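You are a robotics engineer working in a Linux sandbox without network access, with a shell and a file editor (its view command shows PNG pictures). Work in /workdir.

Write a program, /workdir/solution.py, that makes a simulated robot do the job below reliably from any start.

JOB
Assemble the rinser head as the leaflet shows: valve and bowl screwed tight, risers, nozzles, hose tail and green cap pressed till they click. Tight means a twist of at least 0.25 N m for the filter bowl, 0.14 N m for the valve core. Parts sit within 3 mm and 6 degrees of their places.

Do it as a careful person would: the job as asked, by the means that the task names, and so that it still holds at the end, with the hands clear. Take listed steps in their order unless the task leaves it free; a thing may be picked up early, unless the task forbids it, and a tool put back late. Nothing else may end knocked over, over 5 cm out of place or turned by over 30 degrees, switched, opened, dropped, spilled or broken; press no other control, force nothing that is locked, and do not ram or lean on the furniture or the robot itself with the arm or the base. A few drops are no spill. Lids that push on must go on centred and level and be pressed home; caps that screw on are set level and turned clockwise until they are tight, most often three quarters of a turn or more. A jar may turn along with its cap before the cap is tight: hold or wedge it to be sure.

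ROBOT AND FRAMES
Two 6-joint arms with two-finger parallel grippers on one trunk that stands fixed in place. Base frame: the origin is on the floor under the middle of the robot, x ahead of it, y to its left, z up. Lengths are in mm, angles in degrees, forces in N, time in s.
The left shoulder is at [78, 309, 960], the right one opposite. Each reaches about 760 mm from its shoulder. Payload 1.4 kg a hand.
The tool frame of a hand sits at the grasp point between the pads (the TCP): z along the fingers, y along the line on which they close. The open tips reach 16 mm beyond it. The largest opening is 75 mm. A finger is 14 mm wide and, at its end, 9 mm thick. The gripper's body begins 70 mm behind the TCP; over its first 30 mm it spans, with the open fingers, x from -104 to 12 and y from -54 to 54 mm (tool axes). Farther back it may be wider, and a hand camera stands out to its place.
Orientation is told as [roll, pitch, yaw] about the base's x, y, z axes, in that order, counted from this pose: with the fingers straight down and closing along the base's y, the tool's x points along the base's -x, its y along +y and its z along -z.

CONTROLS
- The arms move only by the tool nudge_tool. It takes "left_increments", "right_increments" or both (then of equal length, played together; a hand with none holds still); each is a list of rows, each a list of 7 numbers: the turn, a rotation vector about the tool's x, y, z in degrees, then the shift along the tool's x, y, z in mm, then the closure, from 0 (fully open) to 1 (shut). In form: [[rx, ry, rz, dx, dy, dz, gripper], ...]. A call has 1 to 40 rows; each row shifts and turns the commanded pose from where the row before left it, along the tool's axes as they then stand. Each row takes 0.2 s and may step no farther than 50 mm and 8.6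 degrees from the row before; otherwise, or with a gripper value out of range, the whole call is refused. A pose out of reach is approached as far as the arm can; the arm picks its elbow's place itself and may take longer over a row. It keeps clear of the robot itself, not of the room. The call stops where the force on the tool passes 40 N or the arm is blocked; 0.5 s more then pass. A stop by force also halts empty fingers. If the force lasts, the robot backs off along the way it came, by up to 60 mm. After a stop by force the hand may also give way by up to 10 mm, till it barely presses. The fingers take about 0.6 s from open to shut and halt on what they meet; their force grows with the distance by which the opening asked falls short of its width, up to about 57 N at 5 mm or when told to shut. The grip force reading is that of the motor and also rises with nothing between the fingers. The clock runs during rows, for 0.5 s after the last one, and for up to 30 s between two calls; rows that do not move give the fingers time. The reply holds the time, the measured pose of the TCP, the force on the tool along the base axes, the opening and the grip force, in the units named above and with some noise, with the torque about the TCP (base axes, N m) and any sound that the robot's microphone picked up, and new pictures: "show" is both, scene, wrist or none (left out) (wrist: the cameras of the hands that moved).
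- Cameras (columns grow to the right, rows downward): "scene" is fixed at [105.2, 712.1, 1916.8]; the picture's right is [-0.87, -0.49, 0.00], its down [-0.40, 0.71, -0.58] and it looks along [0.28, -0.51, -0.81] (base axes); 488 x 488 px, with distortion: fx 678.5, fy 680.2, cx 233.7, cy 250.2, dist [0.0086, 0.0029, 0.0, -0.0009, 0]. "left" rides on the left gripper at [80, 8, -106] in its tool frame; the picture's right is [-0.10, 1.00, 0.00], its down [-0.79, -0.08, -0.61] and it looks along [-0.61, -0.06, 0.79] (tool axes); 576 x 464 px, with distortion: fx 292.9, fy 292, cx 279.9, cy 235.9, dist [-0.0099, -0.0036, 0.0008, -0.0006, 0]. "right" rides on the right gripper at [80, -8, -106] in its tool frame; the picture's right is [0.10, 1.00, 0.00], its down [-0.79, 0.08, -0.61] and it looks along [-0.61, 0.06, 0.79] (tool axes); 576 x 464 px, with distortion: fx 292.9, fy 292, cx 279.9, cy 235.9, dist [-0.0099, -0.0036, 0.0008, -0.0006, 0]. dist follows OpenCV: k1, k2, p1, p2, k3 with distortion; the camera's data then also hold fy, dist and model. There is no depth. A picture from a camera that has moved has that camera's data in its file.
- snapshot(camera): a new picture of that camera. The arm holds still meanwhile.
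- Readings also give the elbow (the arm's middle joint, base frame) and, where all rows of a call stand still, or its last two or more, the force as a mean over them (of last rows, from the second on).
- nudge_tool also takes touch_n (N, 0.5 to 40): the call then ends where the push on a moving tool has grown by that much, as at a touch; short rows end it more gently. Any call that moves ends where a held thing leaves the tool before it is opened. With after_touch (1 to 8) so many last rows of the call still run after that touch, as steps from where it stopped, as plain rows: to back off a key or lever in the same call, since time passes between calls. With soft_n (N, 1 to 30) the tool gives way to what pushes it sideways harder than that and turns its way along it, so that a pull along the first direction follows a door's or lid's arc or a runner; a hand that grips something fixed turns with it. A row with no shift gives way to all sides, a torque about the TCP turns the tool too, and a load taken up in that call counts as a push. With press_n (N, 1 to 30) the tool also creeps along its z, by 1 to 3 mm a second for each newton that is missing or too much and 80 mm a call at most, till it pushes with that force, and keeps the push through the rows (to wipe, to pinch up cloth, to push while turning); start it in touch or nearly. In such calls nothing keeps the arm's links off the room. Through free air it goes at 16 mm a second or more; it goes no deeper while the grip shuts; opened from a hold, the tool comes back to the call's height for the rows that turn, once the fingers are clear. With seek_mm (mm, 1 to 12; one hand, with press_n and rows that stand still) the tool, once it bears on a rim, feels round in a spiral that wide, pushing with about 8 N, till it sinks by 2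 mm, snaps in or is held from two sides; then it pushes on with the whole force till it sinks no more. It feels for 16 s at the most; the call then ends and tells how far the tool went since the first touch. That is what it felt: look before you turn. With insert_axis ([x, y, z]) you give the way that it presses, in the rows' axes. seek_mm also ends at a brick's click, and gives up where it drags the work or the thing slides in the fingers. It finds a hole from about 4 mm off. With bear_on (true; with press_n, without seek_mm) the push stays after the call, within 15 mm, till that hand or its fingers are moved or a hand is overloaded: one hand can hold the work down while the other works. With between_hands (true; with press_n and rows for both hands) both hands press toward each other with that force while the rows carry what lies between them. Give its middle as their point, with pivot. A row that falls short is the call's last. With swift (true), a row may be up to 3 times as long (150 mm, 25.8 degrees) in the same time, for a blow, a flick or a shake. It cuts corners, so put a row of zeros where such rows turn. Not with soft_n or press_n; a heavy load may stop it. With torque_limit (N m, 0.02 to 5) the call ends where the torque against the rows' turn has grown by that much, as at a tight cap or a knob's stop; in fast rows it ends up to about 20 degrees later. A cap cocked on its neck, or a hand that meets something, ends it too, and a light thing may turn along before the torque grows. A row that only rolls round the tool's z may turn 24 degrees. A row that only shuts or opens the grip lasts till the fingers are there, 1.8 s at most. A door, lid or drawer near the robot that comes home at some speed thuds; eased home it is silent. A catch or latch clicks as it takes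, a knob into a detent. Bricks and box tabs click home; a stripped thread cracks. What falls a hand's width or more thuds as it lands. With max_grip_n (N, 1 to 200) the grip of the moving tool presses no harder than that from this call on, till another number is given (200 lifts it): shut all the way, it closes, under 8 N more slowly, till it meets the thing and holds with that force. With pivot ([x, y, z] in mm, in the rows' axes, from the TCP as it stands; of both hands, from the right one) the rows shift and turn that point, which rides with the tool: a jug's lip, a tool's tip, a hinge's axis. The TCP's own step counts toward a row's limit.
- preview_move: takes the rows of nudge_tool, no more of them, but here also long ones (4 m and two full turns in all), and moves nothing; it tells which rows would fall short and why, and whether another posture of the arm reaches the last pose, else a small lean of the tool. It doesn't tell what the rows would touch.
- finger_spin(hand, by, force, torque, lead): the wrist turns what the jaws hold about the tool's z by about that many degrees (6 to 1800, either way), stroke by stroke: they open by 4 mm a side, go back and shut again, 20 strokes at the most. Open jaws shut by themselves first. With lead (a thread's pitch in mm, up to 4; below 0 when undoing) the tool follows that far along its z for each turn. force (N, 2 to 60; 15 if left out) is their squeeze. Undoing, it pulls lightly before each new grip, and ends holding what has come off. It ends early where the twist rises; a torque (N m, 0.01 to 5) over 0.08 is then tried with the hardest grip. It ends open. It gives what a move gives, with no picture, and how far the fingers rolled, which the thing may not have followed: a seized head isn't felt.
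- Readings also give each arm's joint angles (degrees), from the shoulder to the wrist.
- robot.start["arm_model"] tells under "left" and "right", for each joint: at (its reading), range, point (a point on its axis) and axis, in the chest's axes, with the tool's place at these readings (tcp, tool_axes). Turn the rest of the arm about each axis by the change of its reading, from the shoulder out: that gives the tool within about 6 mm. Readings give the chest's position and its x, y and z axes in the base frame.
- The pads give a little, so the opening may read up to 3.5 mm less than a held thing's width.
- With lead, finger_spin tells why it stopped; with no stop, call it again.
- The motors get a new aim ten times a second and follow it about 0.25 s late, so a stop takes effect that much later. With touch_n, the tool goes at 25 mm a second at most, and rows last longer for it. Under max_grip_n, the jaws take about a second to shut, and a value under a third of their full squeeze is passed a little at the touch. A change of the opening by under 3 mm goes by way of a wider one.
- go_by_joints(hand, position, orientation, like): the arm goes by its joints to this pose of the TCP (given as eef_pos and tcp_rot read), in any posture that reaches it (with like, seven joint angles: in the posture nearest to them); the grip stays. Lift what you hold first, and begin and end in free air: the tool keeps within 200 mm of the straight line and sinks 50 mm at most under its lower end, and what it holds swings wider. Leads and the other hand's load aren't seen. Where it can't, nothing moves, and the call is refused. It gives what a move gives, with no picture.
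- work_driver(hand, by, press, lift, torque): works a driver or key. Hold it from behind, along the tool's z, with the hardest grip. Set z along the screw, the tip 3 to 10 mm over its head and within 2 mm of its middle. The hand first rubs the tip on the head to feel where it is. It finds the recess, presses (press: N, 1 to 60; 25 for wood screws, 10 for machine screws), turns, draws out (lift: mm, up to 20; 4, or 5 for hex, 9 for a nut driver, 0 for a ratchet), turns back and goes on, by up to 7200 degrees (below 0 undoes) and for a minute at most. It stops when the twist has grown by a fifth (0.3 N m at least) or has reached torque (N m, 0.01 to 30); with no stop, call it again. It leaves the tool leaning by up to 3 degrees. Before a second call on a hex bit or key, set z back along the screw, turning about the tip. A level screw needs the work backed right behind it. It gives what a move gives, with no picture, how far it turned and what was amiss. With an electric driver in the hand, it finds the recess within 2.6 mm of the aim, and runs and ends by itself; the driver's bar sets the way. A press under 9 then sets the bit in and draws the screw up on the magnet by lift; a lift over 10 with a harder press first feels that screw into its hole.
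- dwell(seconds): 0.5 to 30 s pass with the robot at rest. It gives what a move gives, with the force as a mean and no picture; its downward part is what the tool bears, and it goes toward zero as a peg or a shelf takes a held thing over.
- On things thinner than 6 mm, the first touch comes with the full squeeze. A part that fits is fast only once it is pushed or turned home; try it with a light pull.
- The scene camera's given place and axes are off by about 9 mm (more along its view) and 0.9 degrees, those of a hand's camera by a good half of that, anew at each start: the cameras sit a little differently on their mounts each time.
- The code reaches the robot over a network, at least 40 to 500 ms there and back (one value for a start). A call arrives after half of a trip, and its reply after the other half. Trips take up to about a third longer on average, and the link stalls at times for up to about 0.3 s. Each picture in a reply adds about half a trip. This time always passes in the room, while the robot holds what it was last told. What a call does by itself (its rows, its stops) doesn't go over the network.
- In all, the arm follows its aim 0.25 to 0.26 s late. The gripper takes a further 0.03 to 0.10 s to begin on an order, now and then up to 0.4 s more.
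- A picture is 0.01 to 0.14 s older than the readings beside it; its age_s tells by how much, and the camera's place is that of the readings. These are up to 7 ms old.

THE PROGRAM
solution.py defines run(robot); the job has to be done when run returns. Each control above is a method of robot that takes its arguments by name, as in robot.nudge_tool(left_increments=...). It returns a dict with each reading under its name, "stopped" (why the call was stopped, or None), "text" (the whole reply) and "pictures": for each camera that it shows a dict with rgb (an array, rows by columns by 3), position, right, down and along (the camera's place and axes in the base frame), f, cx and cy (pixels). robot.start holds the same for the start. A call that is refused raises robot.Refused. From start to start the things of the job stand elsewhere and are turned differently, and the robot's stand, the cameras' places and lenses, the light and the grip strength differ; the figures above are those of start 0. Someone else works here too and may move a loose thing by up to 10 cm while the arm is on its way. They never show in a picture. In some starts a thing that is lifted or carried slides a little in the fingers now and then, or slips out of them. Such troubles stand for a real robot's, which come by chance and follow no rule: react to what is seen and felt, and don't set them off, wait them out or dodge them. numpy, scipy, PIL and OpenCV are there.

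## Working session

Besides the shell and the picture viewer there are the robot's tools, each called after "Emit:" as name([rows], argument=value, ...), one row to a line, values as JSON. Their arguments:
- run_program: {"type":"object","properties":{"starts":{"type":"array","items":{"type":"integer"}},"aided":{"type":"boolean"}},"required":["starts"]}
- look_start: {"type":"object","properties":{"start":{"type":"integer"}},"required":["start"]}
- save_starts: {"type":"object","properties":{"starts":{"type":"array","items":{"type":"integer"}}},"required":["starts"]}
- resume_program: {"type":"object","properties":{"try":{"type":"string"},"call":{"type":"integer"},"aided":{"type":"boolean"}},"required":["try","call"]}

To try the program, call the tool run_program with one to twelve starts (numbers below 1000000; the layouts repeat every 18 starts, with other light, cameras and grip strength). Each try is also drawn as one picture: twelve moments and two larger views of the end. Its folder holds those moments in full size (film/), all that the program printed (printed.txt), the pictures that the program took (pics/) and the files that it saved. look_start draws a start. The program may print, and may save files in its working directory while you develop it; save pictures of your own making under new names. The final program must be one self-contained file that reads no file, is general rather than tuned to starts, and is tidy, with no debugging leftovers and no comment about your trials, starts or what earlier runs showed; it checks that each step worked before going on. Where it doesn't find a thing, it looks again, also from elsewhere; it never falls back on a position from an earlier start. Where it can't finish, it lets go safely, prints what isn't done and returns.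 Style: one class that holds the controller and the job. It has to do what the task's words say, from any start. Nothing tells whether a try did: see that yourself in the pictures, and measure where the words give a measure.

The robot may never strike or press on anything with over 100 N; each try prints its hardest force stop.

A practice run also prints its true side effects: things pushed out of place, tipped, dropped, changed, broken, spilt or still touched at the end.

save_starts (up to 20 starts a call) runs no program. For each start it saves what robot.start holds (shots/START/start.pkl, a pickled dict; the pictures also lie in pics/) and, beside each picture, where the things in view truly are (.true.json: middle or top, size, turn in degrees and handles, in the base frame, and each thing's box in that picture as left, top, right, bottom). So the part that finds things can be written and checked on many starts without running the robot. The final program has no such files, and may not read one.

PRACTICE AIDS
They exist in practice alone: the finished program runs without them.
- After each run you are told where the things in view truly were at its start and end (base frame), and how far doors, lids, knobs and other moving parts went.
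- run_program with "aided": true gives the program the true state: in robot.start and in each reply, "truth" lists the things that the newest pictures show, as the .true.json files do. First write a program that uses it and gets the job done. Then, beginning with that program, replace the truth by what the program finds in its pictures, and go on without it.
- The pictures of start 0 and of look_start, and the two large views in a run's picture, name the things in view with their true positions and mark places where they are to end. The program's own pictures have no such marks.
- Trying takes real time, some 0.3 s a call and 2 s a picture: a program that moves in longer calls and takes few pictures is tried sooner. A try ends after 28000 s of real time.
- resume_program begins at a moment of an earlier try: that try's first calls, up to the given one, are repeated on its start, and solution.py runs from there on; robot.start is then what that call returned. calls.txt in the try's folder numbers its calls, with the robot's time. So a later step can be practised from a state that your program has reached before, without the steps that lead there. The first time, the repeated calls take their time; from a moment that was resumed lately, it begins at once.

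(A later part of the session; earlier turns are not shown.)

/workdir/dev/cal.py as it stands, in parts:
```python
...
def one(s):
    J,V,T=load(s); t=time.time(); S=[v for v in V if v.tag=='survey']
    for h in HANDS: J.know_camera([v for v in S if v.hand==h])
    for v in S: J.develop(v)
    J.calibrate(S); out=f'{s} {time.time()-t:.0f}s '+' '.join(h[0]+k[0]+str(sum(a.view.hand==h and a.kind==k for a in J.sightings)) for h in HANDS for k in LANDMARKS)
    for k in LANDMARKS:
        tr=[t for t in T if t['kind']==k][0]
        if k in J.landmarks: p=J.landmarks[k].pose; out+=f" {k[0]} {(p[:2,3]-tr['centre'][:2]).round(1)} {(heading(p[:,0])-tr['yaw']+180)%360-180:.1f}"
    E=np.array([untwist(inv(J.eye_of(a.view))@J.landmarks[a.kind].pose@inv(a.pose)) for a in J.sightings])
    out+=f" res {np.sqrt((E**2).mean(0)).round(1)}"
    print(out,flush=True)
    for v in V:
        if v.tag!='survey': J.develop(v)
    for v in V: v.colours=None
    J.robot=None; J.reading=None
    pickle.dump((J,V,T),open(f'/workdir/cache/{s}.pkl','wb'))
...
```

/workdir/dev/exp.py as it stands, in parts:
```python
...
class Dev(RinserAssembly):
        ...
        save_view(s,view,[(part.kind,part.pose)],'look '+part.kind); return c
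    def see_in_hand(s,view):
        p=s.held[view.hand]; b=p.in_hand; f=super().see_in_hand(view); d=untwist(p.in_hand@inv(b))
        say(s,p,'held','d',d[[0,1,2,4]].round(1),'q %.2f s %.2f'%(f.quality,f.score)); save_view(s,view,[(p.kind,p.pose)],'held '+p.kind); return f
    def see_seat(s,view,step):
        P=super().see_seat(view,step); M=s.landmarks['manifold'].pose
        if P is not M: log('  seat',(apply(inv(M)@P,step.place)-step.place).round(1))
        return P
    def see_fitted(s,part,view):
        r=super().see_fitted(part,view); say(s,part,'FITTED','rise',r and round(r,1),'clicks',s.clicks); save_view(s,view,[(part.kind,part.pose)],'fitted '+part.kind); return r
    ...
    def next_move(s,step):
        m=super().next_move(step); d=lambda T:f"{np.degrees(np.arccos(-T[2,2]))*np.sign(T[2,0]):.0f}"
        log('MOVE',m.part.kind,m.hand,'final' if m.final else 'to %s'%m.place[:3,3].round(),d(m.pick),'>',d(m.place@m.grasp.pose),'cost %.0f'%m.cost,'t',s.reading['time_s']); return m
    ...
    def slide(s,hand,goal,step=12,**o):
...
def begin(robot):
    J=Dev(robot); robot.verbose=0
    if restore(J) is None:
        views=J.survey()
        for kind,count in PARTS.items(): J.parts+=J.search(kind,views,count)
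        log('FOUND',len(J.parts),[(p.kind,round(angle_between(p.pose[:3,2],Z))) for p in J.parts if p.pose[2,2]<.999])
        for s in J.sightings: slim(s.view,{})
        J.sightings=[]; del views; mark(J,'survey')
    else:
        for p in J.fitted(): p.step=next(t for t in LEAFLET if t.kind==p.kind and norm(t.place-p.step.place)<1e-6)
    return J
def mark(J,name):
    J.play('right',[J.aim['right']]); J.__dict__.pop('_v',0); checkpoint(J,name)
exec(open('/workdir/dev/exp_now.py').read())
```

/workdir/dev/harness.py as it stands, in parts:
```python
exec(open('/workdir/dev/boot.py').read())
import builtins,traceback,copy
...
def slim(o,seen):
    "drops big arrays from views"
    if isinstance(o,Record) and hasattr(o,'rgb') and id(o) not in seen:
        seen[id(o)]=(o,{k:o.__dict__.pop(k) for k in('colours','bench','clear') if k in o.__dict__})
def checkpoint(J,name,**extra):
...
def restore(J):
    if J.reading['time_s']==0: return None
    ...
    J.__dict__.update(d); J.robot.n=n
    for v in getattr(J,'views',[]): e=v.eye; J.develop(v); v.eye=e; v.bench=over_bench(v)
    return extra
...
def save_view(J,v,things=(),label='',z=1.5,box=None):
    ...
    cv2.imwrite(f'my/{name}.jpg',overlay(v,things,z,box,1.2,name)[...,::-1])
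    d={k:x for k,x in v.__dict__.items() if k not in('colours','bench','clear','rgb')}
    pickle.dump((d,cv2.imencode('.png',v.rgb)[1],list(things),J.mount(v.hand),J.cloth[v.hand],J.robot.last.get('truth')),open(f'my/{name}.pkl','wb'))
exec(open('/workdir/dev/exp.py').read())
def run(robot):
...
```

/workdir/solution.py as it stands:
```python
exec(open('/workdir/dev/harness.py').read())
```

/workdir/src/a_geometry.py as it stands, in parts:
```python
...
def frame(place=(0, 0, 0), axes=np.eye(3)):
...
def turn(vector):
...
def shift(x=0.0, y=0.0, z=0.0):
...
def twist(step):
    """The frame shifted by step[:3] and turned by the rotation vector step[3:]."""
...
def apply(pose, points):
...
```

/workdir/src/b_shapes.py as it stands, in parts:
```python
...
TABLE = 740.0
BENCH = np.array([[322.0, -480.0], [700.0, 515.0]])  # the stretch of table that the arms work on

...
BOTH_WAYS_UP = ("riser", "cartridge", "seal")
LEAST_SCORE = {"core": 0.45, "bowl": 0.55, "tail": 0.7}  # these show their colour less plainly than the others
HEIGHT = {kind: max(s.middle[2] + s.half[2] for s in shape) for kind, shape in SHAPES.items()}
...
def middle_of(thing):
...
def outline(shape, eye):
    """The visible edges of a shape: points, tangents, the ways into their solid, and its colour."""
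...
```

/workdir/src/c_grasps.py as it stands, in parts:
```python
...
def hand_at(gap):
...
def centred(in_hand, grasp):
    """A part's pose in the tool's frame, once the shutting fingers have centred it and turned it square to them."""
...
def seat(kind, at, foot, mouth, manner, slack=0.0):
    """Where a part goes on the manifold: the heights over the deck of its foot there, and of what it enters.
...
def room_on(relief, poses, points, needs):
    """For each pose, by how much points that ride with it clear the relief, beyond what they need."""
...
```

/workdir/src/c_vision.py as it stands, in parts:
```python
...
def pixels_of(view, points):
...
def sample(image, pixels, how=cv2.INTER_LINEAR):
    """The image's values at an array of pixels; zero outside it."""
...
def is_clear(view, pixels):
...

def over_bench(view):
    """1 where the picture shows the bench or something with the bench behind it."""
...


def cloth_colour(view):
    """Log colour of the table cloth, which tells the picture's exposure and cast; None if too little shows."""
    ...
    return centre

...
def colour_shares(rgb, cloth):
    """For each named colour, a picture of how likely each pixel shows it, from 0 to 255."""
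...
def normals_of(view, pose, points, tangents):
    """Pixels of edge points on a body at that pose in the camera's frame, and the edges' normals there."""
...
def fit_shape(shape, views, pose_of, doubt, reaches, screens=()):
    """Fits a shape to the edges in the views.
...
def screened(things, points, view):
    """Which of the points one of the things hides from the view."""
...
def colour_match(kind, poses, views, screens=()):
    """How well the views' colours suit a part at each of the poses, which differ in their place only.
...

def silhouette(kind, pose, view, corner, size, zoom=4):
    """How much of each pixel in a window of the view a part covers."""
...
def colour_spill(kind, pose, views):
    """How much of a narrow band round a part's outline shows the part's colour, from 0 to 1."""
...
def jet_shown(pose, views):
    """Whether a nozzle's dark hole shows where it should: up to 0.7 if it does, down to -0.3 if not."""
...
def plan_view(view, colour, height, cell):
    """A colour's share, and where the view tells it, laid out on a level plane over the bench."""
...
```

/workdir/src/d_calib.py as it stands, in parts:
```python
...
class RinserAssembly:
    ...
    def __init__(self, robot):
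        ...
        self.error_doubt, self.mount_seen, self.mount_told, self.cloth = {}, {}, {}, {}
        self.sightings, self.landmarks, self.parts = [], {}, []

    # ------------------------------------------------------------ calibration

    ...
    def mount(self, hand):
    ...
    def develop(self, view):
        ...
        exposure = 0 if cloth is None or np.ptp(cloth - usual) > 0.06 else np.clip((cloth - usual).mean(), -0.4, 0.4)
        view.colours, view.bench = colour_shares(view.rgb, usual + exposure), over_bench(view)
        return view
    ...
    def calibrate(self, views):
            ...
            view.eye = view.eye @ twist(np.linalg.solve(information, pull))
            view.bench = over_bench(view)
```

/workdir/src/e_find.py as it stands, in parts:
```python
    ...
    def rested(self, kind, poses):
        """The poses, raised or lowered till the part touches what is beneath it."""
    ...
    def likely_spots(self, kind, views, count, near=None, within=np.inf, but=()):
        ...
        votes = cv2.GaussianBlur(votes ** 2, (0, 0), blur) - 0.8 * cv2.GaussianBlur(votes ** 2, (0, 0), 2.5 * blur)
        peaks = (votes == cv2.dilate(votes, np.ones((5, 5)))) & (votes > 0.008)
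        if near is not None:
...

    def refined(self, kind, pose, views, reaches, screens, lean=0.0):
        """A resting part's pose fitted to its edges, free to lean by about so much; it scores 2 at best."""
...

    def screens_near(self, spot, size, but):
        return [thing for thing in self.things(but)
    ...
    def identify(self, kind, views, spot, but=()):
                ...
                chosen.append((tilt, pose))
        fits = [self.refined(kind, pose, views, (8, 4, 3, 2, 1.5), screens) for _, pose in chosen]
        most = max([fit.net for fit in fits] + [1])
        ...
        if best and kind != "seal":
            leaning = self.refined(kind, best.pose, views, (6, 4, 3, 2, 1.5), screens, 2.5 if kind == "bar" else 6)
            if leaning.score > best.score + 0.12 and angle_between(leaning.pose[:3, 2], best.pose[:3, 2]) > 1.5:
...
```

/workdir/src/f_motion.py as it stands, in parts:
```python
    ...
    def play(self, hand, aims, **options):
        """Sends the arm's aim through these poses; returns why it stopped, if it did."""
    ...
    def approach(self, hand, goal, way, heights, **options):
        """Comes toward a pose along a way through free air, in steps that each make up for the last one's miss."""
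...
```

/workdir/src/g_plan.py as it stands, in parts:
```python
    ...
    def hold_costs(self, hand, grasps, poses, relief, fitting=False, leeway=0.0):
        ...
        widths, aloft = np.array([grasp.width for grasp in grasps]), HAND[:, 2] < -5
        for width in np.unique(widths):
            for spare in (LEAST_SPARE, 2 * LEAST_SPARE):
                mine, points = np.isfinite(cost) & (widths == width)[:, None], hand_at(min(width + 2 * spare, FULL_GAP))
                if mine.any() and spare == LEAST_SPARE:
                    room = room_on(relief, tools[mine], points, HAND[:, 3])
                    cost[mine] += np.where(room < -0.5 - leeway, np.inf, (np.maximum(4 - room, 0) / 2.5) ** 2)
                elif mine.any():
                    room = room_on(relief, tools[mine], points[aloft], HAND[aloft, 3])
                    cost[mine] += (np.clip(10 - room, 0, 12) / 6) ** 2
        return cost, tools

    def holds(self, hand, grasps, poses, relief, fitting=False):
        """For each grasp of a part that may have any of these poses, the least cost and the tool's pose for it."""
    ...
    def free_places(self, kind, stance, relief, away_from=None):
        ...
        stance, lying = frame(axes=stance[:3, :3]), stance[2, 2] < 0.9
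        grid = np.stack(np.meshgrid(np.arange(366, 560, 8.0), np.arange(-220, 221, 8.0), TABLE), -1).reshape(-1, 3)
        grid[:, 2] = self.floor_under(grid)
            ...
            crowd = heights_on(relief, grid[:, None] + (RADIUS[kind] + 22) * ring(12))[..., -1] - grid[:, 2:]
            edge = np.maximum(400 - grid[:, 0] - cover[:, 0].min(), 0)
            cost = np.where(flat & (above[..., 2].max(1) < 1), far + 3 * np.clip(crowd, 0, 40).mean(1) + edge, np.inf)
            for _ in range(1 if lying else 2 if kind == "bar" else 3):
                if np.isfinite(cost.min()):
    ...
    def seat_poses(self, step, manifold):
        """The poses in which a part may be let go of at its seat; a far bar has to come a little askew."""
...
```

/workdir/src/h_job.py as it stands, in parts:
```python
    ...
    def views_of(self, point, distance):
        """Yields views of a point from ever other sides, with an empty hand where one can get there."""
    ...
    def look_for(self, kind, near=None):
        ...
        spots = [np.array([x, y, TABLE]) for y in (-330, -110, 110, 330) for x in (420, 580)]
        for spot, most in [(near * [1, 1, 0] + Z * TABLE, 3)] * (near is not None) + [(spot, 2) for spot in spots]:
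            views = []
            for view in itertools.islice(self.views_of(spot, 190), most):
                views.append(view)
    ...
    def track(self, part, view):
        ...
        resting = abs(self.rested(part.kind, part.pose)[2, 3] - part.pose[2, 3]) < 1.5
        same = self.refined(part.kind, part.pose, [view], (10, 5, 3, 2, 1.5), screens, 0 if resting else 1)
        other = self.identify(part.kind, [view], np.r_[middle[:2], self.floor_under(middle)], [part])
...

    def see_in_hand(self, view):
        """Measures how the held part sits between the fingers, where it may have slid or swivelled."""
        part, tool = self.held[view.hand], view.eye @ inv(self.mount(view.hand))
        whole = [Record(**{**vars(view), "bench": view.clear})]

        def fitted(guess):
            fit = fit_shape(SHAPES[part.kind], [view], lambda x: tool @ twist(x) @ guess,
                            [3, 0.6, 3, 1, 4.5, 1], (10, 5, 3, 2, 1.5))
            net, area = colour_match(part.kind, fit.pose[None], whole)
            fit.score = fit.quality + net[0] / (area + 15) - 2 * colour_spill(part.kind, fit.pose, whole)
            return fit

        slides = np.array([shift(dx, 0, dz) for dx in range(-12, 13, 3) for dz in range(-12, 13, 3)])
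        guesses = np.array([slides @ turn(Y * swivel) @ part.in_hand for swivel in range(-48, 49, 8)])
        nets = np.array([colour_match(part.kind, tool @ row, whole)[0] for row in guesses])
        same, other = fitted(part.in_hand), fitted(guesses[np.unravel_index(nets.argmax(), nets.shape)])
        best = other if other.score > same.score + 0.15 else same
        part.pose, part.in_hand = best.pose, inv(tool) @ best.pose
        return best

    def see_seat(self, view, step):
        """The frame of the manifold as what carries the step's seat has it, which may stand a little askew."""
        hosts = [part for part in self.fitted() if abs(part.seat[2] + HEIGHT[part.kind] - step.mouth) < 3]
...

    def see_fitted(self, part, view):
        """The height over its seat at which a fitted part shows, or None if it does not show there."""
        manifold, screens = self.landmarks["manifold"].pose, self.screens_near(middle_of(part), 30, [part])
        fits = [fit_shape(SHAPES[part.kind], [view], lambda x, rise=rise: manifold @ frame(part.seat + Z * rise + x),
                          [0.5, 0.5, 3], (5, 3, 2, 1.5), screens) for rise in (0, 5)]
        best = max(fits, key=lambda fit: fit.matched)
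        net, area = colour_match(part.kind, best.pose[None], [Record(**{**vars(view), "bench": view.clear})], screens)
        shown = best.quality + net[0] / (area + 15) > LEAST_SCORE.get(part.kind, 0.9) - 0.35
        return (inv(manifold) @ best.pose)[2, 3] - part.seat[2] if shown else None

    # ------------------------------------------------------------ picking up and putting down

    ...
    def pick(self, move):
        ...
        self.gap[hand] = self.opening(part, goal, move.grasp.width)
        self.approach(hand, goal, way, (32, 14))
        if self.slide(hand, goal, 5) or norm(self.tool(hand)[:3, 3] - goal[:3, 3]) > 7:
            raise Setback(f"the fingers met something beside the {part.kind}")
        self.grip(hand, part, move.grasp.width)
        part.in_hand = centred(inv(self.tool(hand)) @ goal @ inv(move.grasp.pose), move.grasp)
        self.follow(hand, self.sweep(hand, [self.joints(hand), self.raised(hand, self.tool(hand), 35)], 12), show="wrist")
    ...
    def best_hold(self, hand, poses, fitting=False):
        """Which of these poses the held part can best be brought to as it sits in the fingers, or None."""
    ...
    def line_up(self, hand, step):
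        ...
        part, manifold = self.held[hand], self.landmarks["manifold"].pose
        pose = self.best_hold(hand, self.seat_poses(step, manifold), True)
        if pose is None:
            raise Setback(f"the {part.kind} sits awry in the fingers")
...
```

View /workdir/v/a.png

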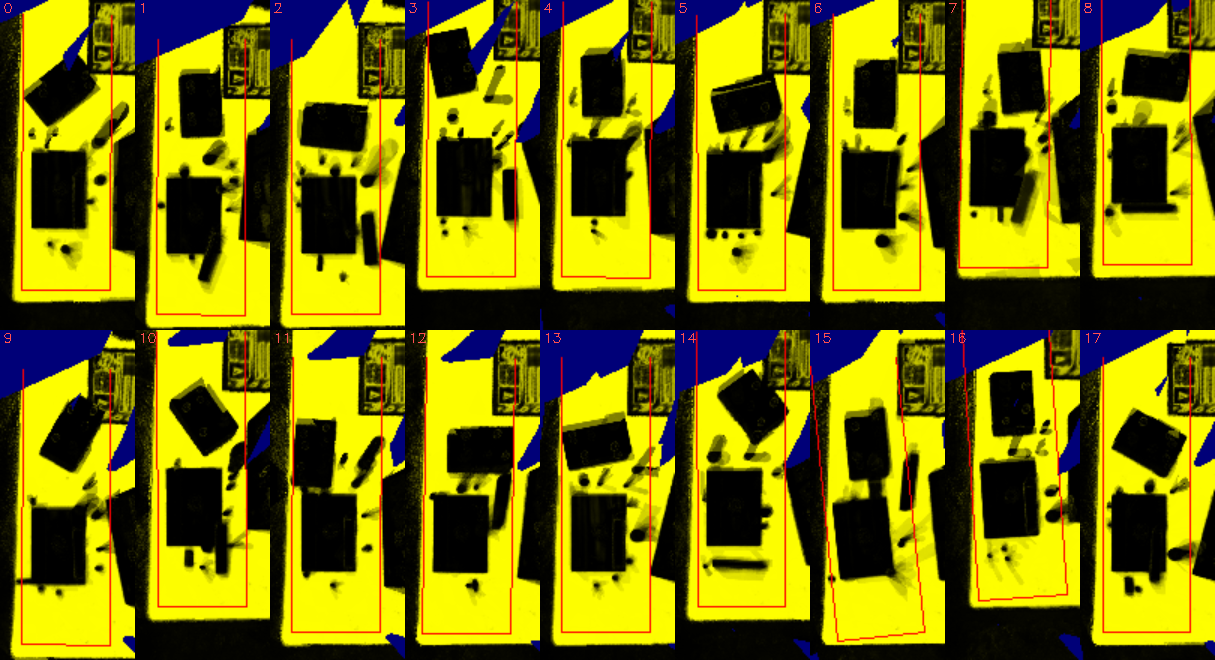

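```bash
cd /workdir && export OMP_NUM_THREADS=1 && cat > dev/ed.py <<'EOF'
import os; os.chdir('/workdir')
def sub(f,a,b):
    f=f if '/' in f else next('src/'+x for x in sorted(os.listdir('src')) if x.startswith(f))
    s=open(f).read(); assert s.count(a)==1,(f,s.count(a),a); open(f,'w').write(s.replace(a,b))
def between(f,a,b,new):
    f=f if '/' in f else next('src/'+x for x in sorted(os.listdir('src')) if x.startswith(f))
    s=open(f).read(); i=s.index(a); j=s.index(b,i+1) if b else len(s); open(f,'w').write(s[:i]+new+s[j:])
EOF
python - <<'EOF'
exec(open('/workdir/dev/ed.py').read())
sub('b_','BENCH = np.array([[322.0, -480.0], [700.0, 515.0]])  # the stretch of table that the arms work on','BENCH = np.array([[300.0, -480.0], [700.0, 520.0]])  # the stretch that the arms work on, as far as it is table')
sub('b_','LEAST_SCORE =','SHINY = ("core", "tail", "bowl")  # these take on the colours round them, so their edges count for more\nLEAST_SCORE =')
between('c_vision','def over_bench','def cloth_colour','''def inland_at(inland, points):
    """How far points lie inside the table's edge, from the map of that."""
    return sample(inland, (points[..., :2] - BENCH[0] + 40) / 4)


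def over_bench(view, inland):
    """1 where the picture shows the bench or something with the bench behind it."""
    rows, columns = np.mgrid[:view.rgb.shape[0], :view.rgb.shape[1]].astype(np.float32)
    rays = np.dstack([(columns - view.centre[0]) / view.focal[0], (rows - view.centre[1]) / view.focal[1],
                      np.ones_like(rows)]) @ view.eye[:3, :3].T
    hits = view.eye[:2, 3] + rays[..., :2] * (view.eye[2, 3] - TABLE) / np.maximum(-rays[..., 2:], 1e-3)
    inside = ((hits > BENCH[0]) & (hits < BENCH[1])).all(-1)
    return view.clear * (inside if inland is None else inside & (inland_at(inland, hits) > 0)).astype(np.uint8)


''')
sub('c_vision','def silhouette(','''def edge_field(rgb):
    """At each pixel, the edge's normal at twice its angle, with a length from 0 to 1 by the edge's strength."""
    smooth = cv2.GaussianBlur(np.sqrt(rgb, dtype=np.float32), (0, 0), 0.8)
    across, down = cv2.Sobel(smooth, cv2.CV_32F, 1, 0), cv2.Sobel(smooth, cv2.CV_32F, 0, 1)
    field = np.dstack([(across ** 2 - down ** 2).sum(-1), (2 * across * down).sum(-1)])
    return cv2.GaussianBlur(field / (norm(field, axis=-1, keepdims=True) + 12), (0, 0), 0.7).astype(np.float16)


def edge_match(kind, poses, views, screens=()):
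    """How well the views' edges suit a part at each of the poses, which differ in their place only; 1 at best."""
    pose, total, count = poses[len(poses) // 2], np.zeros(len(poses)), 20
    for view in views:
        points, tangents = outline(SHAPES[kind], apply(inv(pose), view.eye[:3, 3]))[:2]
        shown = ~screened(screens, apply(pose, points), view)
        across, down = normals_of(view, inv(view.eye) @ pose, points[shown], tangents[shown])[1].T
        pixels = pixels_of(view, points[shown] @ pose[:3, :3].T + poses[:, None, :3, 3])
        field, clear = sample(view.edges.astype(np.float32), pixels), is_clear(view, pixels)
        total += ((field[..., 0] * (across ** 2 - down ** 2) + field[..., 1] * 2 * across * down) * clear).sum(1)
        count += clear.sum(1)
    return total / count


def match_map(kind, rows, views, screens=()):
    """How well edges and colours suit a part at each pose in some rows of poses, each row turned in one way."""
    def match(poses):
        net, area = colour_match(kind, poses, views, screens)
        return edge_match(kind, poses, views, screens) + (0.12 if kind in SHINY else 0.5) * net / (area + 15)

    return np.array([match(poses) for poses in rows])


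def rated(kind, fit, views, screens=()):
    """Adds to a part's fit a score from its edges and colours, which is 2 at best."""
    net, area = colour_match(kind, fit.pose[None], views, screens)
    colour = net[0] / (area + 15) - 2 * colour_spill(kind, fit.pose, views)
    fit.net, fit.score = net[0], fit.quality + (max(colour, fit.quality - 0.7) if kind in SHINY else colour)
    return fit


def whole(view):
    """The view with all of its clear part counted as bench."""
    return Record(**{**vars(view), "bench": view.clear})


def silhouette(''')
sub('d_','view.colours, view.bench = colour_shares(view.rgb, usual + exposure), over_bench(view)','view.colours, view.edges = colour_shares(view.rgb, usual + exposure), edge_field(view.rgb)\n        view.bench = over_bench(view, self.inland)')
sub('d_','        self.sightings, self.landmarks, self.parts = [], {}, []\n','        self.sightings, self.landmarks, self.parts = [], {}, []\n        self.inland = None  # a map of how far each spot lies inside the table\'s edge\n')
sub('d_','''            view.bench = over_bench(view)
''','''        self.map_table(views)

    def map_table(self, views):
        """Maps the table's outline from where the views agree on the cloth."""
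        cloth, seen = np.sum([plan_view(view, "cloth", TABLE, 4.0)[1:] for view in views], 0)
        cloth = cv2.morphologyEx(np.uint8(cloth > 0.75 * seen), cv2.MORPH_OPEN, np.ones((5, 5)))
        table = cv2.fillConvexPoly(np.uint8(seen == 0), cv2.convexHull(cv2.findNonZero(cloth)), 1)
        self.inland = 4 * cv2.distanceTransform(table, cv2.DIST_L2, 3)
        for view in views:
            view.bench = over_bench(view, self.inland)
''')
between('e_','    def refined','    def screens_near','''    def refined(self, kind, pose, views, screens, lean=0.0):
        """A resting part fitted to its edges near a pose, free to lean by about so much."""
        def fitted(pose, reaches):
            for rounds in (reaches[:-2], reaches[-2:]):
                pose = pose if lean else self.rested(kind, pose)
                middle = apply(pose, Z * HEIGHT[kind] / 2)
                fit = fit_shape(SHAPES[kind], views, lambda x: frame(middle) @ twist(x) @ frame(-middle) @ pose,
                                [6, 6, 3 if lean else 1.2, lean + 0.01, lean + 0.01, 10], rounds, screens)
                pose = fit.pose
            return rated(kind, fit, views, screens)

        fits = [fitted(pose, (9, 4, 3, 2, 1.5))]
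        if kind in SHINY:
            middle, span = apply(pose, Z * HEIGHT[kind] / 2), np.arange(-9, 9.1, 1.2)
            places = np.array([frame(middle + [dx, dy, 0]) for dx in span for dy in span])
            rows = [places @ turn(Z * yaw) @ frame(-middle) @ pose for yaw in ((0,) if pose[2, 2] > 0.99 else (-9, 0, 9))]
            fits.append(fitted(np.concatenate(rows)[match_map(kind, rows, views, screens).argmax()], (3, 2, 1.5)))
        fit = max(fits, key=lambda fit: fit.score)
        score = fit.score + (0.4 * jet_shown(fit.pose, views) if kind == "nozzle" else 0)
        return Record(kind=kind, pose=fit.pose, seat=None, lost=False, net=fit.net, score=score)

''')
sub('e_','self.refined(kind, pose, views, (8, 4, 3, 2, 1.5), screens)','self.refined(kind, pose, views, screens)')
sub('e_','views, (6, 4, 3, 2, 1.5), screens, 2.5','views, screens, 2.5')
sub('e_','& (votes > 0.008)','& (votes > 0.008) & (inland_at(self.inland, grid) > 3)')
sub('h_','[view], (10, 5, 3, 2, 1.5), screens, 0 if','[view], screens, 0 if')
sub('h_','''        for spot, most in [(near * [1, 1, 0] + Z * TABLE, 3)] * (near is not None) + [(spot, 2) for spot in spots]:
            views = []
            for view in itertools.islice(self.views_of(spot, 190), most):''','''        for spot in spots if near is None else [np.r_[near[:2], TABLE], *spots]:
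            views = []
            for view in itertools.islice(self.views_of(spot, 190), 3):''')
between('h_','    def see_in_hand','    def see_seat','''    def see_in_hand(self, view):
        """Measures how the held part sits between the fingers, where it may have slid or swivelled."""
        part, tool = self.held[view.hand], view.eye @ inv(self.mount(view.hand))
        views = [whole(view)]

        def fitted(guess, doubt):
            fit = fit_shape(SHAPES[part.kind], views, lambda x: tool @ twist(x) @ guess, doubt, (3, 3, 2, 1.5, 1.5))
            return rated(part.kind, fit, views)

        steps = np.array([(dx, 0, dz) for dx in np.arange(-12, 12.1, 1.5) for dz in np.arange(-14, 14.1, 1.4)])
        swivels, slides = np.arange(-42, 43, 6), np.array([frame(step) for step in steps])
        guesses = np.array([slides @ turn(Y * swivel) @ part.gripped for swivel in swivels])
        match = match_map(part.kind, tool @ guesses, views) - 0.004 * norm(steps, axis=1) - 0.002 * np.abs(swivels)[:, None]
        same = fitted(part.gripped, [1.5, 0.6, 1, 1, 1.5, 1])
        other = fitted(guesses[np.unravel_index(match.argmax(), match.shape)], [3, 0.6, 3, 1, 4, 1])
        best = other if other.score > same.score + 0.12 else same
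        part.pose, part.in_hand = best.pose, inv(tool) @ best.pose
        if best is other:
            part.gripped = part.in_hand
        return best

''')
between('h_','    def see_fitted','    # ------------------------------------------------------------ picking','''    def see_fitted(self, part, view):
        """The height over its seat at which a fitted part shows, or None if it does not show there."""
        manifold, views = self.landmarks["manifold"].pose, [whole(view)]
        screens = self.screens_near(middle_of(part), 30, [part])
        poses = np.array([manifold @ frame(part.seat + Z * rise) for rise in np.arange(-8, 12.1, 0.5)])
        pose = poses[match_map(part.kind, [poses], views, screens).argmax()]
        fit = fit_shape(SHAPES[part.kind], views, lambda x: pose @ frame(x), [0.5, 0.5, 3], (3, 2, 1.5), screens)
        shown = rated(part.kind, fit, views, screens).score > LEAST_SCORE.get(part.kind, 0.9) - 0.35
        return (inv(manifold) @ fit.pose)[2, 3] - part.seat[2] if shown else None

''')
sub('h_','''        self.approach(hand, goal, way, (32, 14))
        if self.slide(hand, goal, 5) or norm(self.tool(hand)[:3, 3] - goal[:3, 3]) > 7:
''','''        self.approach(hand, goal, way, (30, 12, 4))
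        if self.slide(hand, goal, 5) or norm(self.tool(hand)[:3, 3] - goal[:3, 3]) > 7:
''')
sub('h_','part.in_hand = centred(','part.in_hand = part.gripped = centred(')
sub('h_','''        pose = self.best_hold(hand, self.seat_poses(step, manifold), True)
''','''        pose = self.best_hold(hand, shift(z=0.6 * step.slack) @ self.seat_poses(step, manifold), True)
''')
# planner: closing sweep, places well inside the table
between('g_','        for width in np.unique(widths):','        return cost, tools','''        for width in np.unique(widths):
            for spare in (LEAST_SPARE, 0, 2 * LEAST_SPARE):
                mine, points = np.isfinite(cost) & (widths == width)[:, None], hand_at(min(width + 2 * spare, FULL_GAP))
                if mine.any() and spare == LEAST_SPARE:
                    room = room_on(relief, tools[mine], points, HAND[:, 3])
                    cost[mine] += np.where(room < -0.5 - leeway, np.inf, (np.maximum(4 - room, 0) / 2.5) ** 2)
                elif mine.any() and spare:
                    room = room_on(relief, tools[mine], points[aloft], HAND[aloft, 3])
                    cost[mine] += (np.clip(10 - room, 0, 12) / 6) ** 2
                elif mine.any():
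                    cost[mine] += np.where(room_on(relief, tools[mine], points[~aloft], 0) < -0.5 - leeway, np.inf, 0)
''')
sub('g_','np.arange(366, 560, 8.0)','np.arange(350, 600, 8.0)')
sub('g_','''            edge = np.maximum(400 - grid[:, 0] - cover[:, 0].min(), 0)
            cost = np.where(flat & (above[..., 2].max(1) < 1), far + 3 * np.clip(crowd, 0, 40).mean(1) + edge, np.inf)
''','''            inland = inland_at(self.inland, grid[:, None] + cover).min(1)
            cost = far + 3 * np.clip(crowd, 0, 40).mean(1) + 3 * np.maximum(110 - inland, 0)
            cost[~flat | (above[..., 2].max(1) > 1) | (inland < (25 if kind == "bar" else 60))] = np.inf
''')
for f in('dev/harness.py','dev/fnd.py'): 
    s=open(f).read().replace('over_bench(v)','over_bench(v,J.inland)').replace("('colours','bench','clear')","('colours','bench','clear','edges')").replace("('colours','bench','clear','rgb')","('colours','bench','clear','rgb','edges')"); open(f,'w').write(s)
sub('dev/boot.py','v.bench=over_bench(v)','v.bench=over_bench(v,None); v.edges=edge_field(v.rgb)')
sub('dev/cal.py','v.colours=None','v.colours=v.edges=None')
sub('dev/exp.py',"J.sightings=[]; del views; mark(J,'survey')","J.sightings=[]; mark(J,'survey',views=views); del views")
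sub('dev/exp.py',"""def mark(J,name):
    J.play('right',[J.aim['right']]); J.__dict__.pop('_v',0); checkpoint(J,name)""","""def mark(J,name,**extra):
    J.play('right',[J.aim['right']]); J.__dict__.pop('_v',0); checkpoint(J,name,**extra)""")
sub('dev/exp.py',"np.arccos(-T[2,2])","np.arccos(-T[2,2]*.999999)")
EOF
python dev/cal.py | cut -c1-150 | sort -n | head -3; python dev/fnd.py | sort -n
```

```text
0 15s lm1 lb4 rm3 rb1 m [-0.5 -0.3] 0.4 b [ 0.2 -0.7] 0.2 res [1.2 1.6 1.  0.2 0.2 0.1]
1 18s lm1 lb3 rm4 rb1 m [-1.3  0.9] -0.2 b [-0.1 -0.3] 0.1 res [1.  1.6 1.5 0.3 0.3 0.2]
2 16s lm2 lb5 rm5 rb1 m [-0.1 -0.8] 0.2 b [-0.1 -0.5] -0.0 res [1.  0.6 0.6 0.1 0.2 0.2]
0 18s med 0.9 low [(0.91, 'core'), (1.24, 'tail')] 
1 18s med 1.3 low [(0.81, 'core'), (1.13, 'bowl')] 
2 16s med 1.0 low [(0.92, 'core'), (1.33, 'cartridge')] 
3 16s med 1.2 low [(0.88, 'core'), (1.17, 'cartridge')] 
4 21s med 1.6 low [(0.88, 'core'), (1.23, 'bowl')] 
5 23s med 0.8 low [(0.77, 'core'), (0.97, 'bowl')] bowl e=[ 4.9  0.1 -4.1] tilt 8/12 sc 0.97; 
6 18s med 0.8 low [(0.84, 'core'), (1.15, 'bowl')] 
7 21s med 1.5 low [(0.83, 'bowl'), (0.86, 'core')] cartridge e=[ 2.3 -1.5 -2.6] tilt 0/0 sc 1.18; bowl e=[ 1.4 -1.5 -4.8] tilt 93/91 sc 0.83; 
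8 16s med 2.5 low [(1.02, 'core'), (1.03, 'cartridge')] 
9 19s med 1.3 low [(0.91, 'core'), (1.05, 'cartridge')] 
10 20s med 1.2 low [(0.86, 'bowl'), (0.91, 'core')] 
11 18s med 1.1 low [(1.03, 'core'), (1.21, 'tail')] nozzle e=[ 0.7 -0.8 -0.3] tilt 180/0 sc 1.29; 
12 18s med 1.0 low [(0.82, 'core'), (1.01, 'tail')] 
13 19s med 1.5 low [(1.05, 'core'), (1.14, 'bowl')] 
14 48s med 1.2 low [(0.59, 'core'), (1.21, 'bowl')] 
15 20s med 0.9 low [(0.81, 'bowl'), (0.92, 'core')] 
16 32s med 2.7 low [(0.8, 'core'), (1.3, 'cartridge')] cartridge e=[-2.8  0.6 -2.5] tilt 0/0 sc 1.30; cap e=[-3.7  0.8  0.9] tilt 0/0 sc 1.67; 
17 16s med 1.5 low [(0.95, 'core'), (1.27, 'bowl')] 
```

```bash
cd /workdir; ls; wc -l src/* dev/*.py
```

```text
cache
dev
pics
runs
shots
solution.py
src
start0
v
   149 src/a_geometry.py
    28 src/a_palette.py
   203 src/b_shapes.py
   145 src/c_grasps.py
   387 src/c_vision.py
   172 src/d_calib.py
   129 src/e_find.py
   161 src/f_motion.py
   152 src/g_plan.py
   366 src/h_job.py
    39 dev/boot.py
    18 dev/cal.py
    23 dev/collect_old.py
    66 dev/drv.py
     7 dev/ed.py
    29 dev/em.py
    69 dev/exp.py
    78 dev/exp1.py
    26 dev/exp_now.py
    84 dev/fingerfit.py
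    26 dev/fnd.py
    63 dev/harness.py
    42 dev/kin.py
    51 dev/learn.py
    60 dev/mfit.py
    13 dev/mysheet.py
    22 dev/plantest.py
    11 dev/plot.py
    32 dev/prof.py
    24 dev/prof2.py
    29 dev/shapefit.py
    40 dev/tcal.py
    24 dev/vw.py
  2768 total
```

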